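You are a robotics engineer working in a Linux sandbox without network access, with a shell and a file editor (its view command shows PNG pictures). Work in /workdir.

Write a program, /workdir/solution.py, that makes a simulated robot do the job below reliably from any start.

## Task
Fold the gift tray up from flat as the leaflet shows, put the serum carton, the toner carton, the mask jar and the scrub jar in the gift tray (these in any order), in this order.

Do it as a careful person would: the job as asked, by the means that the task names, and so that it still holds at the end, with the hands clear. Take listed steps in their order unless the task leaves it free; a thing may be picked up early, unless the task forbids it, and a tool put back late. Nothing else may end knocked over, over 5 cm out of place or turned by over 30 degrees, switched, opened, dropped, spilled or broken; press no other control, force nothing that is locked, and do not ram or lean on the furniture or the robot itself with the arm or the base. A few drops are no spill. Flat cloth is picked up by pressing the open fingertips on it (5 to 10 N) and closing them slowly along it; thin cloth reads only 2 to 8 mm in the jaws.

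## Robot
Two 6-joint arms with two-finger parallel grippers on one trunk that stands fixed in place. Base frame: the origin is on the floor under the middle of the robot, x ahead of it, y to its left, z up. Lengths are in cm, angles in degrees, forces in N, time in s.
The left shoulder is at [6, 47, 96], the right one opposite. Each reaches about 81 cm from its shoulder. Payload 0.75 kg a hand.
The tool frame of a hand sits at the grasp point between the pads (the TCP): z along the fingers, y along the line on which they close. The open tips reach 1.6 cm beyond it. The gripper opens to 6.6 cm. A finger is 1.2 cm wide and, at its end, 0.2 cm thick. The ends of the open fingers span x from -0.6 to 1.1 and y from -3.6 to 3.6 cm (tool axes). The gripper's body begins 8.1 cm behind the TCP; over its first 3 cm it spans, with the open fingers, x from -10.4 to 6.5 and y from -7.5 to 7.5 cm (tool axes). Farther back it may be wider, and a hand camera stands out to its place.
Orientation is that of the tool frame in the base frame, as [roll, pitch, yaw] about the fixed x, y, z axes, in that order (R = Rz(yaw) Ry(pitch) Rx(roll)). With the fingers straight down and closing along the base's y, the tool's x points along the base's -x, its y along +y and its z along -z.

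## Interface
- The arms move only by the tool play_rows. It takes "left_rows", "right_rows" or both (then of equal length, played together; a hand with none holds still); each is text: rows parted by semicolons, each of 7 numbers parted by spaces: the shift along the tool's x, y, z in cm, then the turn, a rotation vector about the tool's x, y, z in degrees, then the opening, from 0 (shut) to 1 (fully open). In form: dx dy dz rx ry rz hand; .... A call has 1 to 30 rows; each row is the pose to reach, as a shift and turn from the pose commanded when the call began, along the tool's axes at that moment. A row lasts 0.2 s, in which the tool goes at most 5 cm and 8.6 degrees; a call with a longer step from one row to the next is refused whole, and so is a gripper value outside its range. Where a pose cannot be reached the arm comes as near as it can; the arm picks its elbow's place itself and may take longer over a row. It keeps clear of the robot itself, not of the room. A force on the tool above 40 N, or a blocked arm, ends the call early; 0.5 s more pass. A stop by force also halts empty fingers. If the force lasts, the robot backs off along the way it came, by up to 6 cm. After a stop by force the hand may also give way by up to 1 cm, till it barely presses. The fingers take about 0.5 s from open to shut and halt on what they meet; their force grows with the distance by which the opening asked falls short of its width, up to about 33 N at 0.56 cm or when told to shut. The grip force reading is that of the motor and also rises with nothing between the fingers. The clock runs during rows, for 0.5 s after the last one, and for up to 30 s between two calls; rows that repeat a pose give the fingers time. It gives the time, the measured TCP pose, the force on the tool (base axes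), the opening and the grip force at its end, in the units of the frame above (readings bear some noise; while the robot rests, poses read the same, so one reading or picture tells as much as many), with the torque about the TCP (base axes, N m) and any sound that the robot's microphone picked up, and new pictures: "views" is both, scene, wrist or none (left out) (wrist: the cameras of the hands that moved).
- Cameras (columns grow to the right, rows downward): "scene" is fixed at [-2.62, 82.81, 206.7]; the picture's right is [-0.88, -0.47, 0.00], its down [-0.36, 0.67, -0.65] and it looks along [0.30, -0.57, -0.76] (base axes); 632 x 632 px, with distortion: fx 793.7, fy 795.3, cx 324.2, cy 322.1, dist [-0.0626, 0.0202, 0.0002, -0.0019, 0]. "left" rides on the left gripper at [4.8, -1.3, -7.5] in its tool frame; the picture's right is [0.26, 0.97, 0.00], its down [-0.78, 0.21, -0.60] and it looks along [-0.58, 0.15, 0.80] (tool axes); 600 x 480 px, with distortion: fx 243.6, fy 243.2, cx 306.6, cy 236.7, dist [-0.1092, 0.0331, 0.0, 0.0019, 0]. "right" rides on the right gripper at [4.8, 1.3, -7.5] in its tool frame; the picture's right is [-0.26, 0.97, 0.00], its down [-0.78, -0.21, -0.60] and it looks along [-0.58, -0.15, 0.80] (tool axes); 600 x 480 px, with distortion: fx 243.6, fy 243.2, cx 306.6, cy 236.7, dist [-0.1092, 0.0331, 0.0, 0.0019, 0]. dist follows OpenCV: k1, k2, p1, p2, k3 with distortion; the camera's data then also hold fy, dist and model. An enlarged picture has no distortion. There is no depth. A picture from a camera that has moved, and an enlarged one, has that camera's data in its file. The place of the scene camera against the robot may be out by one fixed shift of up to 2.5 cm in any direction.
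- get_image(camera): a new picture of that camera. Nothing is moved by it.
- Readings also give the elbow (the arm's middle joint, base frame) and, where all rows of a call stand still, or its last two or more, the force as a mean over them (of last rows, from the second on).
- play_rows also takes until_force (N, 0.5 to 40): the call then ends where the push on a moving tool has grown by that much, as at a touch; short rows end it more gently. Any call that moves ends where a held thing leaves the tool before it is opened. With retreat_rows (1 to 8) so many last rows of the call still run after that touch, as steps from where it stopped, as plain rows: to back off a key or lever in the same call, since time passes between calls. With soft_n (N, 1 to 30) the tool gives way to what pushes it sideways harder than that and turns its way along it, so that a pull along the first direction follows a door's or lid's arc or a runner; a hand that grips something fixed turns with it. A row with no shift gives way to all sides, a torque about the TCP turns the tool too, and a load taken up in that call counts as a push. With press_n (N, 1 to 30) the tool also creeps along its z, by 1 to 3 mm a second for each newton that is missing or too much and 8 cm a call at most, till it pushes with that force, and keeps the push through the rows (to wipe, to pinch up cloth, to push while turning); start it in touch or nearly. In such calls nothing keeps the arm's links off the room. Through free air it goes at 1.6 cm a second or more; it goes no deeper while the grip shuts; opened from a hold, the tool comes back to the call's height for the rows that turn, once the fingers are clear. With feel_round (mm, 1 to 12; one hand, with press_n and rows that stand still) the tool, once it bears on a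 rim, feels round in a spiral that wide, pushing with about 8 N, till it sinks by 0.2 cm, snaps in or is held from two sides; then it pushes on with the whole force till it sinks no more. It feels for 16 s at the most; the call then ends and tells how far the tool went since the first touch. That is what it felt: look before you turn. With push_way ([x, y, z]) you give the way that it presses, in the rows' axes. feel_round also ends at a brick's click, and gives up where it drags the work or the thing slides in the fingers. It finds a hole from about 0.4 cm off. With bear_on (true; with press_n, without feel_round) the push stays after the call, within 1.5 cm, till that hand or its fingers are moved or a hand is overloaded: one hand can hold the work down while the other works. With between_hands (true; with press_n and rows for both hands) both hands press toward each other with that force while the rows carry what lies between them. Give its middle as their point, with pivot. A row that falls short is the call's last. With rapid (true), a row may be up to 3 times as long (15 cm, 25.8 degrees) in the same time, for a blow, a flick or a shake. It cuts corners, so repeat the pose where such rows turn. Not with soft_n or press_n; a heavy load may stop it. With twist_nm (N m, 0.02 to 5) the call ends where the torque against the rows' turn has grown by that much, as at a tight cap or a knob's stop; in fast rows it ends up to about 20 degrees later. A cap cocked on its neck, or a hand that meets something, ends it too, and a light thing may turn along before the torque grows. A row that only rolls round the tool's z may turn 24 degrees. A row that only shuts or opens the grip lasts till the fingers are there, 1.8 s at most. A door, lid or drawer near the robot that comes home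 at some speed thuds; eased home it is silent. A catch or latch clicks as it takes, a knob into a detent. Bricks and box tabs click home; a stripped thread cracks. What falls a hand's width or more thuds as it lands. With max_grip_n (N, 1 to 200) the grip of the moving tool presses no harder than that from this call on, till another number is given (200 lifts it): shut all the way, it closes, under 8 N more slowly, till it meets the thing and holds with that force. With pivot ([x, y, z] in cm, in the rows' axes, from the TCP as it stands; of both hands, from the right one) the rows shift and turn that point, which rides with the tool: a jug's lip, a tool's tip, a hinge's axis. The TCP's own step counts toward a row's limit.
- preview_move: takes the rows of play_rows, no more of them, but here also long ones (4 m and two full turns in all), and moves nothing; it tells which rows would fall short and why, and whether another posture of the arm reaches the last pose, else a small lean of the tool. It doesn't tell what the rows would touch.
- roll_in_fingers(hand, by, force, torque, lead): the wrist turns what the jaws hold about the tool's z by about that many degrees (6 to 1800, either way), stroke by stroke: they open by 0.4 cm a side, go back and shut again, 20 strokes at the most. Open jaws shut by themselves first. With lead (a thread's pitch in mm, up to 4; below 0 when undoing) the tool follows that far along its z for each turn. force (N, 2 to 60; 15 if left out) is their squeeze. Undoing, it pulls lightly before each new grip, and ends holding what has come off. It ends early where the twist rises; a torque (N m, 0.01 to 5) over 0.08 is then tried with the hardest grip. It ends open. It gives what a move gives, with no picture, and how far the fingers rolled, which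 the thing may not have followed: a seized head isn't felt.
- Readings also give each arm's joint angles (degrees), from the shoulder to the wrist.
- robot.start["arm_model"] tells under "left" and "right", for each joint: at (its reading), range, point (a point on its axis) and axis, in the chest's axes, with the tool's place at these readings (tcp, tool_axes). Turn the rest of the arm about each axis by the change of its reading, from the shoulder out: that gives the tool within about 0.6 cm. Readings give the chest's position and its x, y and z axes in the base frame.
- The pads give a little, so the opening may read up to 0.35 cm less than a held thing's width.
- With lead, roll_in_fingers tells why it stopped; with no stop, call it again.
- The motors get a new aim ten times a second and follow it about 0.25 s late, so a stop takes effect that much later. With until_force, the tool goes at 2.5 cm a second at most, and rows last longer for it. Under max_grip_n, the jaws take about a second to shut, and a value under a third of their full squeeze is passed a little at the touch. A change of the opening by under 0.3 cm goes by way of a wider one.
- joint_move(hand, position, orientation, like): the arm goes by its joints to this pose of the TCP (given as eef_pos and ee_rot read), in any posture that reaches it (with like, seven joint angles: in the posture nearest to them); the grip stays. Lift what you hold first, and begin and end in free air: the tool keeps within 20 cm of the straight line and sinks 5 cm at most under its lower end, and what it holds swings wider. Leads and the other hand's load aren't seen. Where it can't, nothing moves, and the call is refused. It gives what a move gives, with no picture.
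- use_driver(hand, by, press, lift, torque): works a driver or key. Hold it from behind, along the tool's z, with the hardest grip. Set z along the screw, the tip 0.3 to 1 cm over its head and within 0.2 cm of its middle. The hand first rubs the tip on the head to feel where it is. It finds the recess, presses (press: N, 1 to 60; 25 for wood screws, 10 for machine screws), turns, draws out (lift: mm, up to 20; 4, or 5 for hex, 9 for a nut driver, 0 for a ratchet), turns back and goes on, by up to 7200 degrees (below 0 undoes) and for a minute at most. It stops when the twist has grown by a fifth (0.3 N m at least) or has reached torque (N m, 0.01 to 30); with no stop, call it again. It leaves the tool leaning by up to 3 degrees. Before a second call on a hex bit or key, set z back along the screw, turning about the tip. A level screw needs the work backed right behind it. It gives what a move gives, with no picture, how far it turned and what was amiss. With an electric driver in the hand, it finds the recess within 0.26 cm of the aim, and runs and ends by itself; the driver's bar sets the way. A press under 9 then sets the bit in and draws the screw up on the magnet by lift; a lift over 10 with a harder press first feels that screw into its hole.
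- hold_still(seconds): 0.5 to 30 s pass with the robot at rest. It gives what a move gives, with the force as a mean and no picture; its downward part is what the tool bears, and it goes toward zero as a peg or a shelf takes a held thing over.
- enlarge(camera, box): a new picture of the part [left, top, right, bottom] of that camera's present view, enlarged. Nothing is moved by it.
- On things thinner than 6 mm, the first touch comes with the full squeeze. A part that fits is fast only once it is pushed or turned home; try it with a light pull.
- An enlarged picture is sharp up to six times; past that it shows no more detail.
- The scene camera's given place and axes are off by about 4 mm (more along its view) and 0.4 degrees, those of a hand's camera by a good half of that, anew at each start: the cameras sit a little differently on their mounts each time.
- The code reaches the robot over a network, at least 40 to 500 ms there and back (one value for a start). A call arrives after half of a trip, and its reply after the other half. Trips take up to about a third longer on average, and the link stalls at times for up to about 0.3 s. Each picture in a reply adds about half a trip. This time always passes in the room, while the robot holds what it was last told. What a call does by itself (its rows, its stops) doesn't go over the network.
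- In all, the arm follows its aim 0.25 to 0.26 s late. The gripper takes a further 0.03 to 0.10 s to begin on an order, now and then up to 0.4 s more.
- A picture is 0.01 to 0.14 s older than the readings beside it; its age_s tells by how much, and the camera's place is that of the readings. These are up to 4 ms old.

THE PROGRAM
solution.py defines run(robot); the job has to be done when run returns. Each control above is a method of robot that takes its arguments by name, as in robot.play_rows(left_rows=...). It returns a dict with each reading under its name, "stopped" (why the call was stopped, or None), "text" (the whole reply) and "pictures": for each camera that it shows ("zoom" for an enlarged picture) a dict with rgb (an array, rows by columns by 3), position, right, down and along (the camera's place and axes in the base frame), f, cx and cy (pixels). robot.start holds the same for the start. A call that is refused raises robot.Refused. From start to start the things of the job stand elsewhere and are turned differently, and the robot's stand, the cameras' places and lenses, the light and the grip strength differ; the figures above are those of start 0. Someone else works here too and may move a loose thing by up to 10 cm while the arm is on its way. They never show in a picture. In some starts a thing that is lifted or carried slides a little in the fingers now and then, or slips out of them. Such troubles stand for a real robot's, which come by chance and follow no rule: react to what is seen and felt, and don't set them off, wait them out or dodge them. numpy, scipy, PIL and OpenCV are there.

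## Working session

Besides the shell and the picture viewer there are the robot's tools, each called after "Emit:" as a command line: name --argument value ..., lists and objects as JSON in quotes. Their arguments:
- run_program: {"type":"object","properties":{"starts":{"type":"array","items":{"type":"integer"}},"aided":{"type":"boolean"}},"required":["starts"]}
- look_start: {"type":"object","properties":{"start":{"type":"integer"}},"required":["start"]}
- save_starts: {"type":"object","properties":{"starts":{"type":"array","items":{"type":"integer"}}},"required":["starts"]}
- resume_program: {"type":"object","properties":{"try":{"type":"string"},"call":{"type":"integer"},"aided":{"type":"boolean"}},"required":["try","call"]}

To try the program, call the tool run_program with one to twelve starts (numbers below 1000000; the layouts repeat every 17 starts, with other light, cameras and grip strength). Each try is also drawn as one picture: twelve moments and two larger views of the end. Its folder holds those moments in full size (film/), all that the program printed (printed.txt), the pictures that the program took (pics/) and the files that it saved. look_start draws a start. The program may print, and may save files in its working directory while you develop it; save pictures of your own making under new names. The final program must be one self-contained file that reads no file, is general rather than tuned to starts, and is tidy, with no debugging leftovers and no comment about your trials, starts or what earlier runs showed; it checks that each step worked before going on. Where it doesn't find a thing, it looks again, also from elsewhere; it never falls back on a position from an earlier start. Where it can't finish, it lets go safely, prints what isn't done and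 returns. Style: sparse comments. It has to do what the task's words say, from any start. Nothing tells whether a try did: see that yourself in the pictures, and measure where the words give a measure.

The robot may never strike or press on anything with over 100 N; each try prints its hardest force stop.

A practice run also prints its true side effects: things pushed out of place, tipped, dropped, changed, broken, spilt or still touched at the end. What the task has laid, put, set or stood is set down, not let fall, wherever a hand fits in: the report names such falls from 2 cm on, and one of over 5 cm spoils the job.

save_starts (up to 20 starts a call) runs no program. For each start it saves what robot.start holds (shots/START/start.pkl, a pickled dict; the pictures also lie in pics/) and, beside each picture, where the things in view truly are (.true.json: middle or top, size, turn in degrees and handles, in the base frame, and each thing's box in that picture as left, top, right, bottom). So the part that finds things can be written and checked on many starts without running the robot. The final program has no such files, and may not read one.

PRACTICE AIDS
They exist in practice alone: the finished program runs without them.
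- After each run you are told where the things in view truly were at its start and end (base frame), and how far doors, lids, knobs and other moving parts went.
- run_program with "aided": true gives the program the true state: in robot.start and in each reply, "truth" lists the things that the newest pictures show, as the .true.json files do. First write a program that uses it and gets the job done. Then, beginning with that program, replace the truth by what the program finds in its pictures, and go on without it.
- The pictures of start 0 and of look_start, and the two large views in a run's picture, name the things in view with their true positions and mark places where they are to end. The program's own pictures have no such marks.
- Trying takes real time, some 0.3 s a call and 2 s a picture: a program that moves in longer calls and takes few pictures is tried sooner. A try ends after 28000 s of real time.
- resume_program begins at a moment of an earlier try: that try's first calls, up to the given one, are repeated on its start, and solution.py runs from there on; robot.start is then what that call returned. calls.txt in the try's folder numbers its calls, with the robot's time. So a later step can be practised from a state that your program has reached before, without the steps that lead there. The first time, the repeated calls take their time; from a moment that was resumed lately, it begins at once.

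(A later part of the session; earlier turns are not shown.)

Emit:
run_program --starts '[1003,1004,1005,1006,1007,1008]'

```text
start 1003: the program ran to its end; ended at 834 s after 398 calls; force stops 0; side effects: none; picture: runs/093_start1003/film.png
truly, at the start (base frame, cm): gift tray middle [51.9, 1.5, 74.9], turned -90.0 degrees; serum carton middle [58.6, 28.6, 76.5], turned 174.0 degrees; gift tray inside top [52.3, 1.5, 75.1], turned -90.0 degrees; toner carton middle [66.9, -30.9, 76.5], turned 141.0 degrees; mask jar middle [57.6, 35.8, 76.8], turned 168.0 degrees; scrub jar middle [41.6, -23.2, 76.8], turned 66.0 degrees; gift tray right front ear middle [42.4, -13.9, 74.9], turned to 0.0 degrees (shut 90.0, open 0.0); gift tray front wall middle [42.2, 1.5, 74.9], turned to 0.0 degrees (shut 90.0, open 0.0); gift tray right outer wall middle [52.0, -13.6, 74.9], turned to 0.0 degrees (shut 90.0, open 0.0); gift tray right wall top middle [52.0, -16.5, 74.9], turned to 0.0 degrees (shut 90.0, open 0.0); gift tray left front ear middle [42.3, 16.9, 74.9], turned to 0.0 degrees (shut 90.0, open 0.0); gift tray right inner wall middle [52.0, -19.4, 74.9], turned to 0.0 degrees (shut 90.0, open 0.0); blue work board middle [53.9, 1.5, 74.4], turned -90.0 degrees; gift tray left outer wall middle [51.8, 16.7, 74.9], turned to 0.0 degrees (shut 90.0, open 0.0); gift tray left wall top middle [51.8, 19.6, 74.9], turned to 0.0 degrees (shut 90.0, open 0.0); gift tray left inner wall middle [51.8, 22.4, 74.9], turned to 0.0 degrees (shut 90.0, open 0.0)
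truly, at the end (base frame, cm): gift tray middle [42.3, 1.5, 74.9], turned -88.0 degrees; serum carton middle [42.2, 8.5, 76.8], turned -177.0 degrees; gift tray inside top [42.7, 1.5, 75.1], turned -88.0 degrees; toner carton middle [43.1, -5.6, 76.8], turned -180.0 degrees; mask jar middle [45.4, 1.3, 77.1], turned 171.0 degrees; scrub jar middle [40.0, 1.7, 77.1], turned 67.0 degrees; gift tray left wall top middle [41.8, 13.7, 80.0], turned to 93.7 degrees (shut 90.0, open 0.0); gift tray right wall top middle [42.7, -10.8, 80.0], turned to 93.0 degrees (shut 90.0, open 0.0); gift tray left outer wall middle [41.8, 14.1, 77.5], turned to 89.5 degrees (shut 90.0, open 0.0); gift tray right outer wall middle [42.7, -11.1, 77.5], turned to 89.5 degrees (shut 90.0, open 0.0); gift tray left inner wall middle [41.8, 13.4, 77.5], turned to 85.4 degrees (shut 90.0, open 0.0); gift tray right inner wall middle [42.7, -10.4, 77.5], turned to 86.2 degrees (shut 90.0, open 0.0); gift tray right back ear middle [46.6, -10.6, 77.4], turned to 89.6 degrees (shut 90.0, open 0.0); gift tray back wall middle [49.4, 1.7, 77.5], turned to 90.5 degrees (shut 90.0, open 0.0); gift tray front wall middle [35.2, 1.2, 77.5], turned to 91.5 degrees (shut 90.0, open 0.0); blue work board middle [54.0, 1.6, 74.4], turned -90.0 degrees
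truly, parts that move: gift tray right front ear turns from 90 (shut) to 0 (open) degrees: 0 at the start, -76.6 to 164.5 on the way, 89.6 at the end; gift tray front wall turns from 90 (shut) to 0 (open) degrees: 0 at the start, -2.4 to 160.2 on the way, 91.5 at the end; gift tray right outer wall turns from 90 (shut) to 0 (open) degrees: 0 at the start, 0 to 90.5 on the way, 89.5 at the end; gift tray right wall top turns from 90 (shut) to 0 (open) degrees: 0 at the start, 0 to 99.1 on the way, 93 at the end; gift tray left front ear turns from 90 (shut) to 0 (open) degrees: 0 at the start, -76.6 to 163.9 on the way, 89.6 at the end; gift tray right inner wall turns from 90 (shut) to 0 (open) degrees: 0 at the start, 0 to 109.8 on the way, 86.2 at the end; gift tray left outer wall turns from 90 (shut) to 0 (open) degrees: 0 at the start, 0 to 90.5 on the way, 89.5 at the end; gift tray left wall top turns from 90 (shut) to 0 (open) degrees: 0 at the start, 0 to 99 on the way, 93.7 at the end
The tray is folded and packed.

start 1004: the program ran to its end; ended at 627 s after 361 calls; force stops 0; side effects: none; picture: runs/093_start1004/film.png
truly, at the start (base frame, cm): gift tray middle [45.1, 3.4, 74.9], turned -89.0 degrees; serum carton middle [58.5, 36.5, 76.5], turned -46.0 degrees; gift tray inside top [45.5, 3.4, 75.1], turned -89.0 degrees; toner carton middle [59.6, -27.9, 76.5], turned -76.0 degrees; mask jar middle [46.7, 41.1, 76.4], turned -160.0 degrees; scrub jar middle [34.1, -22.1, 76.8], turned 171.0 degrees; gift tray left front ear middle [35.2, 18.7, 74.9], turned to 0.0 degrees (shut 90.0, open 0.0); gift tray left wall top middle [44.7, 21.5, 74.9], turned to -0.0 degrees (shut 90.0, open 0.0); gift tray left inner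 wall middle [44.7, 24.3, 74.9], turned to -0.0 degrees (shut 90.0, open 0.0); gift tray left outer wall middle [44.8, 18.6, 74.9], turned to 0.0 degrees (shut 90.0, open 0.0); gift tray right front ear middle [35.8, -12.2, 74.9], turned to 0.0 degrees (shut 90.0, open 0.0); gift tray front wall middle [35.4, 3.3, 74.9], turned to 0.0 degrees (shut 90.0, open 0.0); gift tray left back ear middle [54.4, 19.0, 74.9], turned to 0.0 degrees (shut 90.0, open 0.0); blue work board middle [47.1, 3.5, 74.4], turned -89.0 degrees; gift tray right outer wall middle [45.4, -11.7, 74.9], turned to 0.0 degrees (shut 90.0, open 0.0); gift tray right wall top middle [45.4, -14.6, 74.9], turned to 0.0 degrees (shut 90.0, open 0.0)
truly, at the end (base frame, cm): gift tray middle [40.3, 3.2, 74.9], turned -88.0 degrees; serum carton middle [40.3, 10.3, 76.8], turned 0.0 degrees; gift tray inside top [40.7, 3.2, 75.1], turned -88.0 degrees; toner carton middle [40.6, -4.1, 76.8], turned 3.0 degrees; mask jar middle [43.0, 3.3, 77.1], turned -156.0 degrees; scrub jar middle [37.7, 3.2, 77.1], turned 175.0 degrees; gift tray left wall top middle [39.8, 15.5, 80.0], turned to 93.9 degrees (shut 90.0, open 0.0); gift tray right wall top middle [40.7, -9.1, 80.0], turned to 93.1 degrees (shut 90.0, open 0.0); gift tray left outer wall middle [39.8, 15.8, 77.5], turned to 89.5 degrees (shut 90.0, open 0.0); gift tray right outer wall middle [40.8, -9.4, 77.5], turned to 89.5 degrees (shut 90.0, open 0.0); gift tray left inner wall middle [39.9, 15.1, 77.5], turned to 85.3 degrees (shut 90.0, open 0.0); gift tray right inner wall middle [40.7, -8.7, 77.5], turned to 86.1 degrees (shut 90.0, open 0.0); gift tray right back ear middle [44.7, -8.9, 77.4], turned to 89.6 degrees (shut 90.0, open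 0.0); gift tray front wall middle [33.2, 2.9, 77.5], turned to 91.5 degrees (shut 90.0, open 0.0); gift tray back wall middle [47.4, 3.5, 77.5], turned to 90.1 degrees (shut 90.0, open 0.0); blue work board middle [47.1, 3.5, 74.4], turned -89.0 degrees
truly, parts that move: gift tray left front ear turns from 90 (shut) to 0 (open) degrees: 0 at the start, -74.6 to 168.9 on the way, 89.6 at the end; gift tray left wall top turns from 90 (shut) to 0 (open) degrees: -0 at the start, -0 to 99.4 on the way, 93.9 at the end; gift tray left inner wall turns from 90 (shut) to 0 (open) degrees: -0 at the start, -0 to 109.6 on the way, 85.3 at the end; gift tray left outer wall turns from 90 (shut) to 0 (open) degrees: 0 at the start, 0 to 90.5 on the way, 89.5 at the end; gift tray right front ear turns from 90 (shut) to 0 (open) degrees: 0 at the start, -74.6 to 165.7 on the way, 89.6 at the end; gift tray front wall turns from 90 (shut) to 0 (open) degrees: 0 at the start, -0.8 to 159.6 on the way, 91.5 at the end; gift tray left back ear turns from 90 (shut) to 0 (open) degrees: 0 at the start, -78.8 to 164.1 on the way, 89.6 at the end; gift tray right outer wall turns from 90 (shut) to 0 (open) degrees: 0 at the start, 0 to 90.5 on the way, 89.5 at the end
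The tray is folded and packed.

start 1005: the program ran to its end; ended at 665 s after 355 calls; force stops 0; side effects: none; picture: runs/093_start1005/film.png
truly, at the start (base frame, cm): gift tray middle [50.0, 5.8, 74.9], turned -90.0 degrees; serum carton middle [64.5, 36.3, 76.5], turned -25.0 degrees; gift tray inside top [50.4, 5.8, 75.1], turned -90.0 degrees; toner carton middle [62.3, -28.4, 76.5], turned 155.0 degrees; mask jar middle [52.9, 42.6, 76.6], turned 169.0 degrees; scrub jar middle [38.5, -29.7, 76.8], turned 110.0 degrees; gift tray right front ear middle [40.4, -9.6, 74.9], turned to 0.0 degrees (shut 90.0, open 0.0); gift tray right wall top middle [50.0, -12.2, 74.9], turned to -0.0 degrees (shut 90.0, open 0.0); gift tray right inner wall middle [50.0, -15.1, 74.9], turned to -0.0 degrees (shut 90.0, open 0.0); gift tray right outer wall middle [50.0, -9.3, 74.9], turned to 0.0 degrees (shut 90.0, open 0.0); gift tray left front ear middle [40.4, 21.2, 74.9], turned to 0.0 degrees (shut 90.0, open 0.0); gift tray front wall middle [40.3, 5.8, 74.9], turned to -0.0 degrees (shut 90.0, open 0.0); gift tray left outer wall middle [50.0, 21.0, 74.9], turned to 0.0 degrees (shut 90.0, open 0.0); gift tray left wall top middle [50.0, 23.8, 74.9], turned to -0.0 degrees (shut 90.0, open 0.0); gift tray right back ear middle [59.6, -9.6, 74.9], turned to 0.0 degrees (shut 90.0, open 0.0); blue work board middle [52.0, 5.8, 74.4], turned -90.0 degrees
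truly, at the end (base frame, cm): gift tray middle [40.9, 5.2, 74.9], turned -90.0 degrees; serum carton middle [41.6, 12.0, 76.8], turned -5.0 degrees; gift tray inside top [41.3, 5.2, 75.1], turned -90.0 degrees; toner carton middle [41.3, -2.0, 76.8], turned -180.0 degrees; mask jar middle [44.7, 4.6, 77.1], turned 170.0 degrees; scrub jar middle [38.3, 5.2, 77.1], turned 109.0 degrees; gift tray right wall top middle [40.8, -7.1, 80.0], turned to 93.3 degrees (shut 90.0, open 0.0); gift tray left wall top middle [41.0, 17.5, 80.0], turned to 91.8 degrees (shut 90.0, open 0.0); gift tray right outer wall middle [40.8, -7.4, 77.5], turned to 89.5 degrees (shut 90.0, open 0.0); gift tray left outer wall middle [41.0, 17.8, 77.5], turned to 89.4 degrees (shut 90.0, open 0.0); gift tray right inner wall middle [40.8, -6.7, 77.5], turned to 85.9 degrees (shut 90.0, open 0.0); gift tray left inner wall middle [41.0, 17.1, 77.5], turned to 87.4 degrees (shut 90.0, open 0.0); gift tray right front ear middle [36.8, -7.0, 77.4], turned to 89.6 degrees (shut 90.0, open 0.0); gift tray left front ear middle [37.0, 17.5, 77.4], turned to 89.6 degrees (shut 90.0, open 0.0); gift tray right back ear middle [44.8, -7.1, 77.4], turned to 89.6 degrees (shut 90.0, open 0.0); gift tray left back ear middle [45.0, 17.5, 77.4], turned to 89.6 degrees (shut 90.0, open 0.0)
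truly, parts that move: gift tray right front ear turns from 90 (shut) to 0 (open) degrees: 0 at the start, -39.7 to 169.6 on the way, 89.6 at the end; gift tray right wall top turns from 90 (shut) to 0 (open) degrees: -0 at the start, -0 to 99.6 on the way, 93.3 at the end; gift tray right inner wall turns from 90 (shut) to 0 (open) degrees: -0 at the start, -0 to 110.2 on the way, 85.9 at the end; gift tray right outer wall turns from 90 (shut) to 0 (open) degrees: 0 at the start, 0 to 90.5 on the way, 89.5 at the end; gift tray left front ear turns from 90 (shut) to 0 (open) degrees: 0 at the start, -39.7 to 172 on the way, 89.6 at the end; gift tray front wall turns from 90 (shut) to 0 (open) degrees: -0 at the start, -3.5 to 149.7 on the way, 89.3 at the end; gift tray left outer wall turns from 90 (shut) to 0 (open) degrees: 0 at the start, 0 to 90.8 on the way, 89.4 at the end; gift tray left wall top turns from 90 (shut) to 0 (open) degrees: -0 at the start, -0 to 99.9 on the way, 91.8 at the end
The tray is folded and packed.

start 1006: the program ran to its end; ended at 703 s after 394 calls; force stops 0; side effects: none; picture: runs/093_start1006/film.png
truly, at the start (base frame, cm): gift tray middle [50.0, -3.4, 74.9], turned -91.0 degrees; serum carton middle [67.0, 19.8, 76.5], turned 68.0 degrees; gift tray inside top [50.4, -3.4, 75.1], turned -91.0 degrees; toner carton middle [61.5, -32.8, 76.5], turned 122.0 degrees; mask jar middle [41.1, 29.2, 76.8], turned 154.0 degrees; scrub jar middle [37.4, -32.6, 76.8], turned -24.0 degrees; gift tray right front ear middle [40.1, -18.6, 74.9], turned to 0.0 degrees (shut 90.0, open 0.0); gift tray right inner wall middle [49.5, -24.3, 74.9], turned to 0.0 degrees (shut 90.0, open 0.0); gift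 tray right wall top middle [49.6, -21.4, 74.9], turned to 0.0 degrees (shut 90.0, open 0.0); gift tray right outer wall middle [49.7, -18.5, 74.9], turned to 0.0 degrees (shut 90.0, open 0.0); gift tray right back ear middle [59.2, -19.0, 74.9], turned to 0.0 degrees (shut 90.0, open 0.0); gift tray front wall middle [40.3, -3.2, 74.9], turned to 0.0 degrees (shut 90.0, open 0.0); blue work board middle [52.0, -3.4, 74.4], turned -91.0 degrees; gift tray left front ear middle [40.7, 12.2, 74.9], turned to 0.0 degrees (shut 90.0, open 0.0); gift tray back wall middle [59.7, -3.6, 74.9], turned to 0.0 degrees (shut 90.0, open 0.0); pink face cloth middle [43.7, -54.6, 76.0]
truly, at the end (base frame, cm): gift tray middle [39.8, -3.7, 74.9], turned -91.0 degrees; serum carton middle [40.3, 4.0, 76.8], turned -1.0 degrees; gift tray inside top [40.2, -3.7, 75.1], turned -91.0 degrees; toner carton middle [39.9, -10.9, 76.8], turned -180.0 degrees; mask jar middle [37.7, -3.5, 77.1], turned 154.0 degrees; scrub jar middle [43.0, -3.7, 77.1], turned -26.0 degrees; gift tray right wall top middle [39.6, -16.0, 80.0], turned to 93.9 degrees (shut 90.0, open 0.0); gift tray left wall top middle [39.9, 8.5, 80.0], turned to 92.5 degrees (shut 90.0, open 0.0); gift tray right outer wall middle [39.6, -16.3, 77.5], turned to 89.5 degrees (shut 90.0, open 0.0); gift tray right inner wall middle [39.6, -15.6, 77.5], turned to 85.3 degrees (shut 90.0, open 0.0); gift tray left outer wall middle [39.9, 8.9, 77.5], turned to 89.5 degrees (shut 90.0, open 0.0); gift tray left inner wall middle [39.9, 8.2, 77.5], turned to 86.7 degrees (shut 90.0, open 0.0); gift tray left back ear middle [43.9, 8.5, 77.4], turned to 89.6 degrees (shut 90.0, open 0.0); gift tray front wall middle [32.7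, -3.7, 77.5], turned to 91.4 degrees (shut 90.0, open 0.0); gift tray back wall middle [46.9, -3.8, 77.5], turned to 89.4 degrees (shut 90.0, open 0.0); blue work board middle [52.1, -3.5, 74.4], turned -91.0 degrees
truly, parts that move: gift tray right front ear turns from 90 (shut) to 0 (open) degrees: 0 at the start, -75.3 to 168.5 on the way, 89.6 at the end; gift tray right inner wall turns from 90 (shut) to 0 (open) degrees: 0 at the start, 0 to 110.3 on the way, 85.3 at the end; gift tray right wall top turns from 90 (shut) to 0 (open) degrees: 0 at the start, -0.1 to 99.8 on the way, 93.9 at the end; gift tray right outer wall turns from 90 (shut) to 0 (open) degrees: 0 at the start, 0 to 90.5 on the way, 89.5 at the end; gift tray right back ear turns from 90 (shut) to 0 (open) degrees: 0 at the start, -78.9 to 164.6 on the way, 89.6 at the end; gift tray front wall turns from 90 (shut) to 0 (open) degrees: 0 at the start, -3.4 to 159.8 on the way, 91.4 at the end; gift tray left front ear turns from 90 (shut) to 0 (open) degrees: 0 at the start, -73.5 to 172 on the way, 89.6 at the end; gift tray back wall turns from 90 (shut) to 0 (open) degrees: 0 at the start, -0.1 to 161.3 on the way, 89.4 at the end
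The tray is folded and packed.

start 1007: the program ran to its end; ended at 793 s after 447 calls; force stops 1, the hardest at 47 N; side effects: none; picture: runs/093_start1007/film.png
truly, at the start (base frame, cm): gift tray middle [39.2, 6.1, 74.9], turned -88.0 degrees; serum carton middle [29.0, 41.6, 76.5], turned 84.0 degrees; gift tray inside top [39.6, 6.1, 75.1], turned -88.0 degrees; toner carton middle [32.0, -27.8, 76.5], turned -112.0 degrees; mask jar middle [55.9, 26.7, 76.8], turned 121.0 degrees; scrub jar middle [57.7, -3.8, 76.8], turned -161.0 degrees; gift tray left inner wall middle [38.7, 27.0, 74.9], turned to 0.0 degrees (shut 90.0, open 0.0); gift tray left wall top middle [38.8, 24.2, 74.9], turned to 0.0 degrees (shut 90.0, open 0.0); gift tray left outer wall middle [38.8, 21.3, 74.9], turned to 0.0 degrees (shut 90.0, open 0.0); gift tray left back ear middle [48.4, 21.8, 74.9], turned to 0.0 degrees (shut 90.0, open 0.0); gift tray right outer wall middle [39.6, -9.0, 74.9], turned to 0.0 degrees (shut 90.0, open 0.0); gift tray right front ear middle [30.1, -9.5, 74.9], turned to 0.0 degrees (shut 90.0, open 0.0); gift tray right wall top middle [39.7, -11.9, 74.9], turned to 0.0 degrees (shut 90.0, open 0.0); gift tray right inner wall middle [39.8, -14.7, 74.9], turned to 0.0 degrees (shut 90.0, open 0.0); gift tray left front ear middle [29.2, 21.3, 74.9], turned to 0.0 degrees (shut 90.0, open 0.0); gift tray front wall middle [29.5, 5.9, 74.9], turned to 0.0 degrees (shut 90.0, open 0.0)
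truly, at the end (base frame, cm): gift tray middle [36.9, 5.9, 74.9], turned -92.0 degrees; serum carton middle [37.2, 12.7, 76.8], turned -2.0 degrees; gift tray inside top [37.3, 5.9, 75.1], turned -92.0 degrees; toner carton middle [36.6, -1.2, 76.8], turned 178.0 degrees; mask jar middle [40.3, 5.3, 77.1], turned 123.0 degrees; scrub jar middle [34.0, 6.6, 77.1], turned -139.0 degrees; gift tray right wall top middle [36.6, -6.3, 80.0], turned to 93.3 degrees (shut 90.0, open 0.0); gift tray left wall top middle [37.2, 18.2, 80.0], turned to 93.3 degrees (shut 90.0, open 0.0); gift tray right outer wall middle [36.5, -6.7, 77.5], turned to 89.5 degrees (shut 90.0, open 0.0); gift tray right inner wall middle [36.6, -5.9, 77.5], turned to 85.9 degrees (shut 90.0, open 0.0); gift tray right front ear middle [32.6, -6.2, 77.4], turned to 89.6 degrees (shut 90.0, open 0.0); gift tray left outer wall middle [37.3, 18.5, 77.5], turned to 89.5 degrees (shut 90.0, open 0.0); gift tray left inner wall middle [37.2, 17.8, 77.5], turned to 85.9 degrees (shut 90.0, open 0.0); gift tray left front ear middle [33.3, 18.3, 77.4], turned to 89.6 degrees (shut 90.0, open 0.0); gift tray front wall middle [29.7, 6.1, 77.5], turned to 89.8 degrees (shut 90.0, open 0.0); gift tray back wall middle [44.0, 5.7, 77.5], turned to 91.0 degrees (shut 90.0, open 0.0)
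truly, parts that move: gift tray left inner wall turns from 90 (shut) to 0 (open) degrees: 0 at the start, 0 to 106.7 on the way, 85.9 at the end; gift tray left wall top turns from 90 (shut) to 0 (open) degrees: 0 at the start, 0 to 99.5 on the way, 93.3 at the end; gift tray left outer wall turns from 90 (shut) to 0 (open) degrees: 0 at the start, -0.2 to 90.5 on the way, 89.5 at the end; gift tray left back ear turns from 90 (shut) to 0 (open) degrees: 0 at the start, -78.9 to 162 on the way, 89.6 at the end; gift tray right outer wall turns from 90 (shut) to 0 (open) degrees: 0 at the start, -1.4 to 90.7 on the way, 89.5 at the end; gift tray right front ear turns from 90 (shut) to 0 (open) degrees: 0 at the start, -66.1 to 171.6 on the way, 89.6 at the end; gift tray right wall top turns from 90 (shut) to 0 (open) degrees: 0 at the start, 0 to 99.9 on the way, 93.3 at the end; gift tray right inner wall turns from 90 (shut) to 0 (open) degrees: 0 at the start, 0 to 109.6 on the way, 85.9 at the end
stopped in row 9 (right hand): the force on the tool passed its limit at 47 N (the readings are from after the stop); the commanded pose is now the measured one
there is no way to move the toner carton
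the left hand cannot reach [60.8 31.9 98.7]
the left hand cannot reach [60.8 31.8 98.7]
the left hand cannot reach [60.8 31.8 98.7]
the left hand cannot reach [60.8 31.8 98.7]
the left hand cannot reach [60.8 31.8 98.7]
there is no way to move the toner carton
The tray is folded and packed.

start 1008: the program ran to its end; ended at 645 s after 327 calls; force stops 0; side effects: none; picture: runs/093_start1008/film.png
truly, at the start (base frame, cm): gift tray middle [39.6, -3.1, 74.9], turned -91.0 degrees; serum carton middle [40.7, 34.6, 76.2], turned -3.0 degrees; gift tray inside top [40.0, -3.2, 75.1], turned -91.0 degrees; toner carton middle [56.2, -12.9, 76.5], turned -84.0 degrees; mask jar middle [52.8, 22.7, 76.8], turned 162.0 degrees; scrub jar middle [43.4, -34.9, 76.8], turned 140.0 degrees; gift tray right outer wall middle [39.4, -18.3, 74.9], turned to 0.0 degrees (shut 90.0, open 0.0); gift tray right wall top middle [39.4, -21.2, 74.9], turned to -0.0 degrees (shut 90.0, open 0.0); gift tray right inner wall middle [39.3, -24.0, 74.9], turned to -0.0 degrees (shut 90.0, open 0.0); gift tray right front ear middle [29.8, -18.4, 74.9], turned to 0.0 degrees (shut 90.0, open 0.0); gift tray right back ear middle [49.0, -18.7, 74.9], turned to 0.0 degrees (shut 90.0, open 0.0); blue work board middle [41.6, -3.2, 74.4], turned -91.0 degrees; gift tray left inner wall middle [40.0, 17.7, 74.9], turned to -0.0 degrees (shut 90.0, open 0.0); gift tray left wall top middle [39.9, 14.9, 74.9], turned to -0.0 degrees (shut 90.0, open 0.0); gift tray left outer wall middle [39.9, 12.0, 74.9], turned to 0.0 degrees (shut 90.0, open 0.0); gift tray front wall middle [29.9, -3.0, 74.9], turned to -0.0 degrees (shut 90.0, open 0.0)
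truly, at the end (base frame, cm): gift tray middle [40.1, -3.3, 74.9], turned -93.0 degrees; serum carton middle [40.6, 3.7, 76.8], turned -3.0 degrees; gift tray inside top [40.5, -3.3, 75.1], turned -93.0 degrees; toner carton middle [39.5, -10.4, 76.8], turned -2.0 degrees; mask jar middle [37.5, -3.4, 77.1], turned 154.0 degrees; scrub jar middle [42.9, -3.3, 77.1], turned 138.0 degrees; gift tray left wall top middle [40.6, 8.9, 80.0], turned to 94.0 degrees (shut 90.0, open 0.0); gift tray right wall top middle [39.5, -15.6, 80.0], turned to 93.2 degrees (shut 90.0, open 0.0); gift tray left outer wall middle [40.7, 9.3, 77.5], turned to 89.5 degrees (shut 90.0, open 0.0); gift tray right outer wall middle [39.5, -15.9, 77.5], turned to 89.5 degrees (shut 90.0, open 0.0); gift tray left inner wall middle [40.6, 8.6, 77.5], turned to 85.2 degrees (shut 90.0, open 0.0); gift tray right inner wall middle [39.5, -15.2, 77.5], turned to 86.0 degrees (shut 90.0, open 0.0); gift tray front wall middle [33.0, -3.0, 77.5], turned to 91.4 degrees (shut 90.0, open 0.0); gift tray back wall middle [47.2, -3.7, 77.5], turned to 90.2 degrees (shut 90.0, open 0.0); blue work board middle [41.7, -3.2, 74.4], turned -91.0 degrees; leaflet middle [73.9, 21.0, 87.3], turned -90.0 degrees
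truly, parts that move: gift tray right outer wall turns from 90 (shut) to 0 (open) degrees: 0 at the start, 0 to 90.5 on the way, 89.5 at the end; gift tray right wall top turns from 90 (shut) to 0 (open) degrees: -0 at the start, -0 to 99.9 on the way, 93.2 at the end; gift tray right inner wall turns from 90 (shut) to 0 (open) degrees: -0 at the start, -0 to 110.8 on the way, 86 at the end; gift tray right front ear turns from 90 (shut) to 0 (open) degrees: 0 at the start, -75.4 to 167.5 on the way, 89.6 at the end; gift tray right back ear turns from 90 (shut) to 0 (open) degrees: 0 at the start, -75.9 to 166.8 on the way, 89.6 at the end; gift tray left inner wall turns from 90 (shut) to 0 (open) degrees: -0 at the start, -0 to 110.2 on the way, 85.2 at the end; gift tray left wall top turns from 90 (shut) to 0 (open) degrees: -0 at the start, -0 to 99.9 on the way, 94 at the end; gift tray left outer wall turns from 90 (shut) to 0 (open) degrees: 0 at the start, 0 to 90.5 on the way, 89.5 at the end
The tray is folded and packed.
```

View /workdir/runs/093_start1007/film.png

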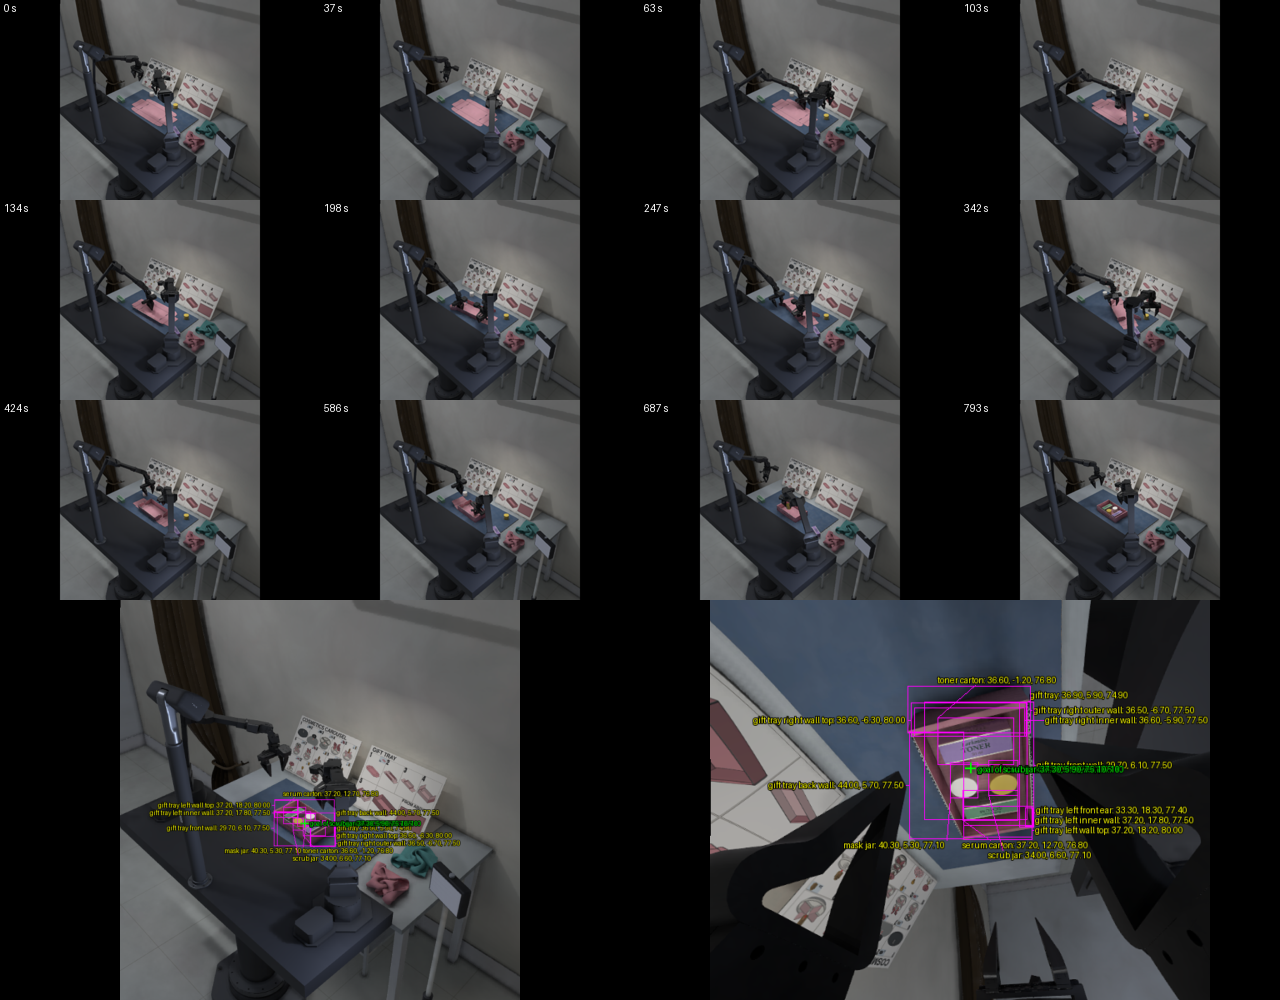

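```bash
cd /workdir; cp solution.py dev/sol_093.py; ls runs/093_start1007 runs/093_start1007/pics | tr '\n' ' ' | sed 's/[0-9]*_[a-z]*\.json //g'; echo; grep -v -E " s (play_rows|get_image|enlarge)$" runs/093_start1007/calls.txt | head -30 | tr '\n' '|'
```

```text
runs/093_start1007: calls.txt film film.png pics printed.txt solution.py  runs/093_start1007/pics: 000_left.png 000_right.png 000_scene.png 006_zoom.png 007_left.png 008_right.png 011_zoom.png 012_left.png 013_right.png 015_zoom.png 016_left.png 017_right.png 020_zoom.png 021_left.png 022_zoom.png 023_right.png 026_zoom.png 027_left.png 028_zoom.png 029_right.png 034_right.png 046_zoom.png 047_left.png 048_right.png 051_zoom.png 052_left.png 053_zoom.png 054_right.png 092_zoom.png 093_left.png 094_right.png 107_zoom.png 108_left.png 109_right.png 125_zoom.png 127_left.png 128_right.png 142_zoom.png 143_left.png 144_right.png 157_zoom.png 158_left.png 160_right.png 178_zoom.png 179_left.png 180_right.png 184_zoom.png 185_left.png 186_right.png 191_zoom.png 192_left.png 193_right.png 197_zoom.png 198_left.png 199_right.png 203_zoom.png 204_left.png 205_right.png 210_zoom.png 211_left.png 212_right.png 216_zoom.png 217_left.png 218_right.png 223_zoom.png 224_left.png 225_right.png 229_left.png 239_zoom.png 240_left.png 241_right.png 248_zoom.png 249_left.png 250_right.png 263_zoom.png 264_left.png 265_right.png 279_zoom.png 280_left.png 281_right.png 294_zoom.png 295_left.png 296_right.png 311_zoom.png 312_left.png 313_right.png 321_zoom.png 322_left.png 323_right.png 342_zoom.png 343_right.png 358_zoom.png 359_left.png 360_right.png 365_zoom.png 367_left.png 368_right.png 375_zoom.png 376_left.png 377_right.png 397_zoom.png 398_left.png 420_zoom.png 421_left.png 422_right.png 427_zoom.png 428_left.png 429_right.png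 433_right.png 443_zoom.png 444_left.png 445_right.png 449_left.png 459_zoom.png 460_left.png 461_right.png 465_right.png 470_right.png 479_zoom.png 480_left.png 481_right.png 487_left.png 496_zoom.png 497_left.png 498_right.png 
2 5.2 s joint_move|3 6.1 s joint_move|144 261.5 s joint_move|145 262.4 s joint_move|369 658.5 s joint_move|370 659.4 s joint_move|
```

```bash
cd /workdir && P=runs/093_start1007/pics; ./mont 400 4 $P/125_zoom.png $P/142_zoom.png $P/157_zoom.png $P/178_zoom.png $P/158_left.png $P/160_right.png $P/179_left.png $P/180_right.png $P/216_zoom.png $P/229_left.png $P/239_zoom.png $P/248_zoom.png; sed -n 128,150p runs/093_start1007/calls.txt | tr '\n' '|'; ls runs/093_start1007/film
```

```text
128 234.3 s play_rows|129 234.4 s enlarge|130 234.7 s get_image|131 234.9 s get_image|132 238.2 s play_rows|133 240.3 s play_rows|134 241.8 s play_rows|135 243.0 s play_rows|136 244.0 s play_rows|137 247.1 s play_rows|138 250.5 s play_rows|139 251.9 s play_rows|140 254.4 s play_rows|141 256.4 s play_rows|142 259.1 s play_rows|143 260.6 s play_rows|144 261.5 s joint_move|145 262.4 s joint_move|146 263.2 s play_rows|147 263.3 s enlarge|148 263.6 s get_image|149 263.8 s get_image|150 269.7 s play_rows|00_0s.png
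01_37s.png
02_63s.png
03_103s.png
04_134s.png
05_198s.png
06_247s.png
07_342s.png
08_424s.png
09_586s.png
10_687s.png
11_793s.png
```

View /tmp/m.png

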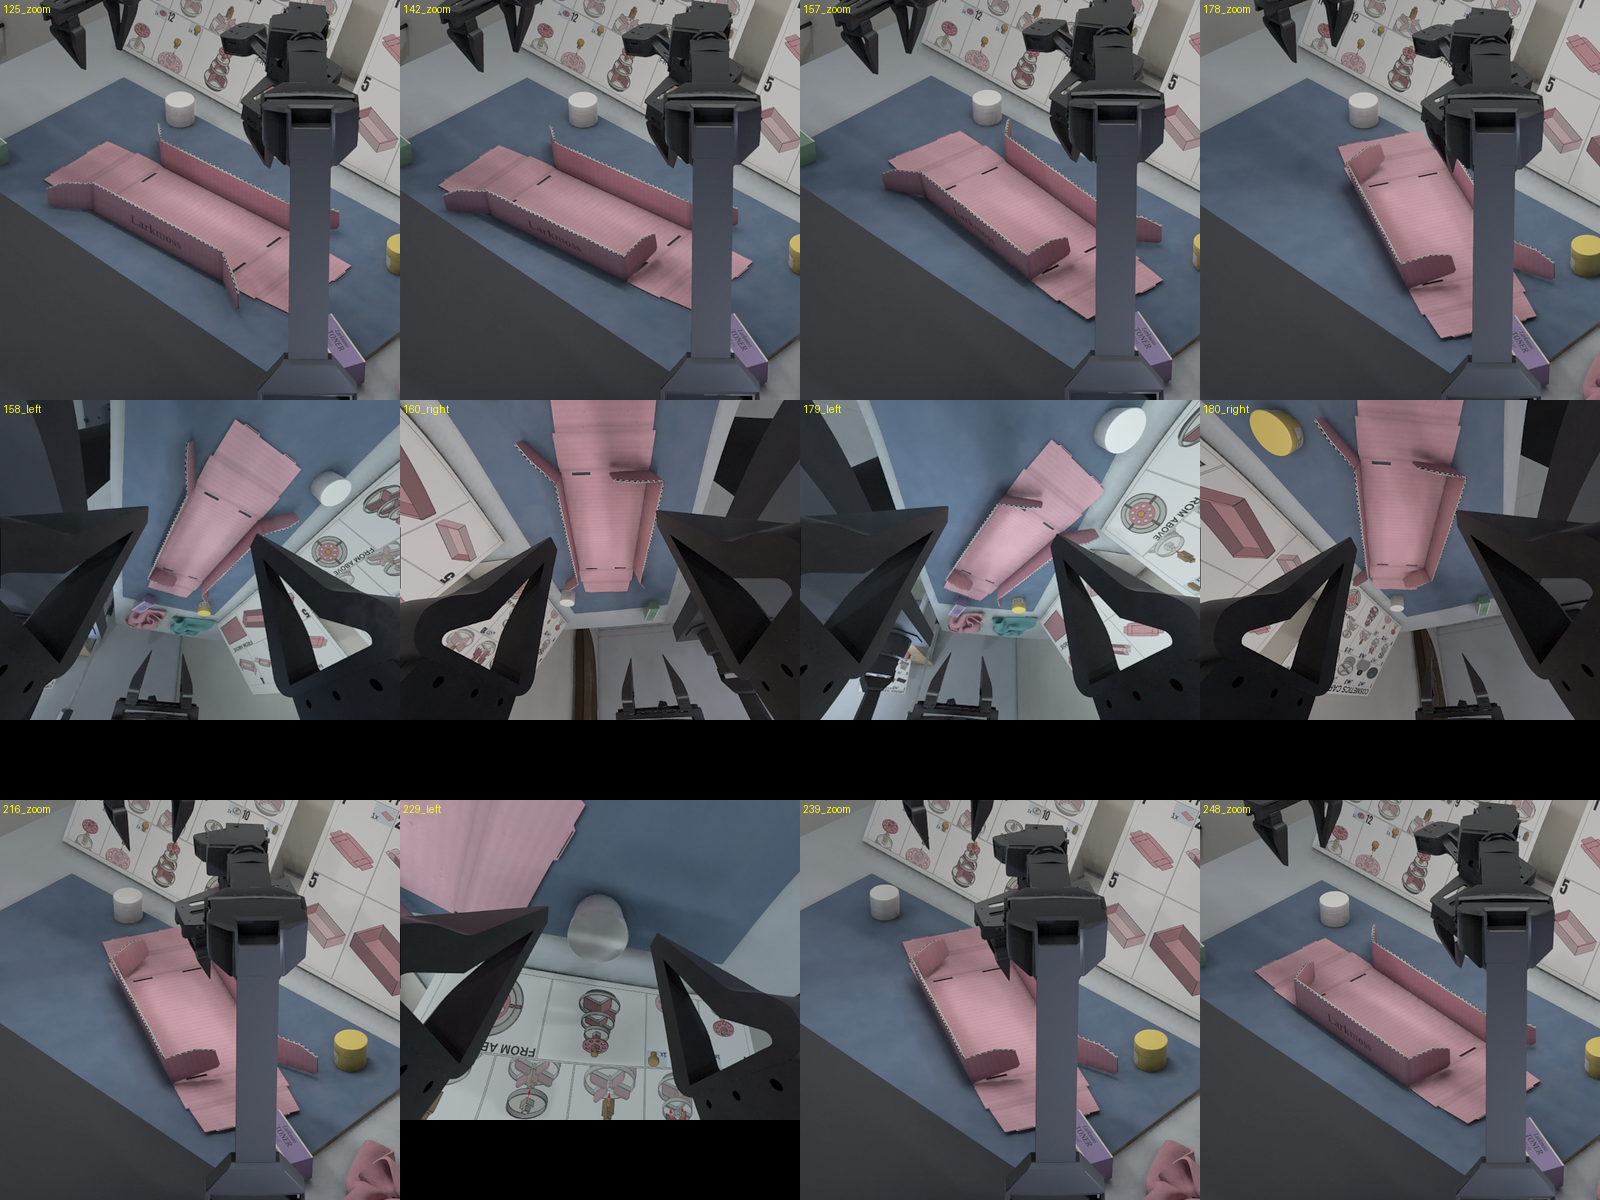

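```bash
cd /workdir && awk 'NR>=113 && NR<=235 {printf "%s%s ", ($4=="play_rows"?"":substr($4,1,1)), sprintf("%.1f",$2-p); if($4=="enlarge") printf "[%d]\n",$1} {p=$2}' runs/093_start1007/calls.txt; ./mk3 dev/dbg.py
```

```text
1.9 1.8 e0.2 [115]
g0.2 g0.3 3.0 2.0 1.6 1.3 1.1 3.0 2.9 1.7 3.5 1.8 1.7 e0.1 [129]
g0.3 g0.2 3.3 2.1 1.5 1.2 1.0 3.1 3.4 1.4 2.5 2.0 2.7 1.5 j0.9 j0.9 0.8 e0.1 [147]
g0.3 g0.2 5.9 1.4 1.5 e0.1 [153]
g0.3 g0.2 2.3 1.5 0.8 e0.2 [159]
g0.2 g0.2 2.4 1.4 0.9 e0.1 [165]
g0.2 g0.3 2.2 1.5 0.8 e0.2 [171]
g0.2 g0.3 2.5 1.4 0.9 e0.1 [177]
g0.3 g0.2 2.2 1.4 0.9 e0.1 [183]
g0.3 g0.2 5.2 1.4 0.9 e0.1 [189]
g0.2 g0.3 5.2 4.2 1.1 g0.1 1.9 2.3 1.8 1.5 1.6 1.9 3.0 4.3 e0.1 [204]
g0.3 g0.2 3.3 2.0 7.3 1.0 2.5 e0.1 [212]
g0.3 g0.2 2.8 2.0 1.5 1.2 1.1 3.0 2.9 1.9 3.4 1.9 1.8 e0.2 [226]
g0.2 g0.2 2.9 2.1 1.4 1.3 1.0 3.4 2.8 
```

Emit:
run_program --starts '[1007]' --aided true

```text
start 1007: the program ran to its end; ended at 776 s after 418 calls; force stops 0; side effects: none; picture: runs/094_start1007/film.png
truly, at the start (base frame, cm): gift tray middle [39.2, 6.1, 74.9], turned -88.0 degrees; serum carton middle [29.0, 41.6, 76.5], turned 84.0 degrees; gift tray inside top [39.6, 6.1, 75.1], turned -88.0 degrees; toner carton middle [32.0, -27.8, 76.5], turned -112.0 degrees; mask jar middle [55.9, 26.7, 76.8], turned 121.0 degrees; scrub jar middle [57.7, -3.8, 76.8], turned -161.0 degrees; gift tray left inner wall middle [38.7, 27.0, 74.9], turned to 0.0 degrees (shut 90.0, open 0.0); gift tray left wall top middle [38.8, 24.2, 74.9], turned to 0.0 degrees (shut 90.0, open 0.0); gift tray left outer wall middle [38.8, 21.3, 74.9], turned to 0.0 degrees (shut 90.0, open 0.0); gift tray left back ear middle [48.4, 21.8, 74.9], turned to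 0.0 degrees (shut 90.0, open 0.0); gift tray right outer wall middle [39.6, -9.0, 74.9], turned to 0.0 degrees (shut 90.0, open 0.0); gift tray right front ear middle [30.1, -9.5, 74.9], turned to 0.0 degrees (shut 90.0, open 0.0); gift tray right wall top middle [39.7, -11.9, 74.9], turned to 0.0 degrees (shut 90.0, open 0.0); gift tray right inner wall middle [39.8, -14.7, 74.9], turned to 0.0 degrees (shut 90.0, open 0.0); gift tray left front ear middle [29.2, 21.3, 74.9], turned to 0.0 degrees (shut 90.0, open 0.0); gift tray front wall middle [29.5, 5.9, 74.9], turned to 0.0 degrees (shut 90.0, open 0.0)
truly, at the end (base frame, cm): gift tray middle [38.8, 6.8, 74.9], turned -90.0 degrees; serum carton middle [39.3, 13.7, 76.8], turned 1.0 degrees; gift tray inside top [39.2, 6.8, 75.1], turned -90.0 degrees; toner carton middle [38.7, -0.3, 76.8], turned 179.0 degrees; mask jar middle [41.9, 6.3, 77.1], turned 121.0 degrees; scrub jar middle [36.0, 7.4, 77.1], turned -155.0 degrees; gift tray right wall top middle [38.8, -5.5, 80.0], turned to 93.3 degrees (shut 90.0, open 0.0); gift tray left wall top middle [38.8, 19.1, 80.0], turned to 91.2 degrees (shut 90.0, open 0.0); gift tray right outer wall middle [38.8, -5.8, 77.5], turned to 89.5 degrees (shut 90.0, open 0.0); gift tray right inner wall middle [38.8, -5.1, 77.5], turned to 85.9 degrees (shut 90.0, open 0.0); gift tray right front ear middle [34.7, -5.5, 77.5], turned to 89.6 degrees (shut 90.0, open 0.0); gift tray left outer wall middle [38.8, 19.4, 77.5], turned to 89.4 degrees (shut 90.0, open 0.0); gift tray left inner wall middle [38.8, 18.7, 77.5], turned to 88.0 degrees (shut 90.0, open 0.0); gift tray left front ear middle [34.7, 19.1, 77.5], turned to 89.6 degrees (shut 90.0, open 0.0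); gift tray front wall middle [31.5, 6.8, 77.5], turned to 87.2 degrees (shut 90.0, open 0.0); gift tray back wall middle [45.9, 6.8, 77.5], turned to 90.3 degrees (shut 90.0, open 0.0)
truly, parts that move: gift tray left inner wall turns from 90 (shut) to 0 (open) degrees: 0 at the start, 0 to 109.1 on the way, 88 at the end; gift tray left wall top turns from 90 (shut) to 0 (open) degrees: 0 at the start, 0 to 99.3 on the way, 91.2 at the end; gift tray left outer wall turns from 90 (shut) to 0 (open) degrees: 0 at the start, 0 to 90.5 on the way, 89.4 at the end; gift tray left back ear turns from 90 (shut) to 0 (open) degrees: 0 at the start, -78.9 to 160.6 on the way, 89.6 at the end; gift tray right outer wall turns from 90 (shut) to 0 (open) degrees: 0 at the start, -2 to 91.1 on the way, 89.5 at the end; gift tray right front ear turns from 90 (shut) to 0 (open) degrees: 0 at the start, -29.8 to 171.8 on the way, 89.6 at the end; gift tray right wall top turns from 90 (shut) to 0 (open) degrees: 0 at the start, 0 to 99.4 on the way, 93.3 at the end; gift tray right inner wall turns from 90 (shut) to 0 (open) degrees: 0 at the start, -0.1 to 106.2 on the way, 85.9 at the end
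stopped in row 7 (right hand): the arm was blocked (hand on something outside); the commanded pose is now the 
stopped in row 2 (left hand): the held thing left the tool; the commanded pose is now the measured one
retried: {'fold in the right back ear': 3, 'put the serum carton in the tray': 2}
The tray is folded and packed.
```

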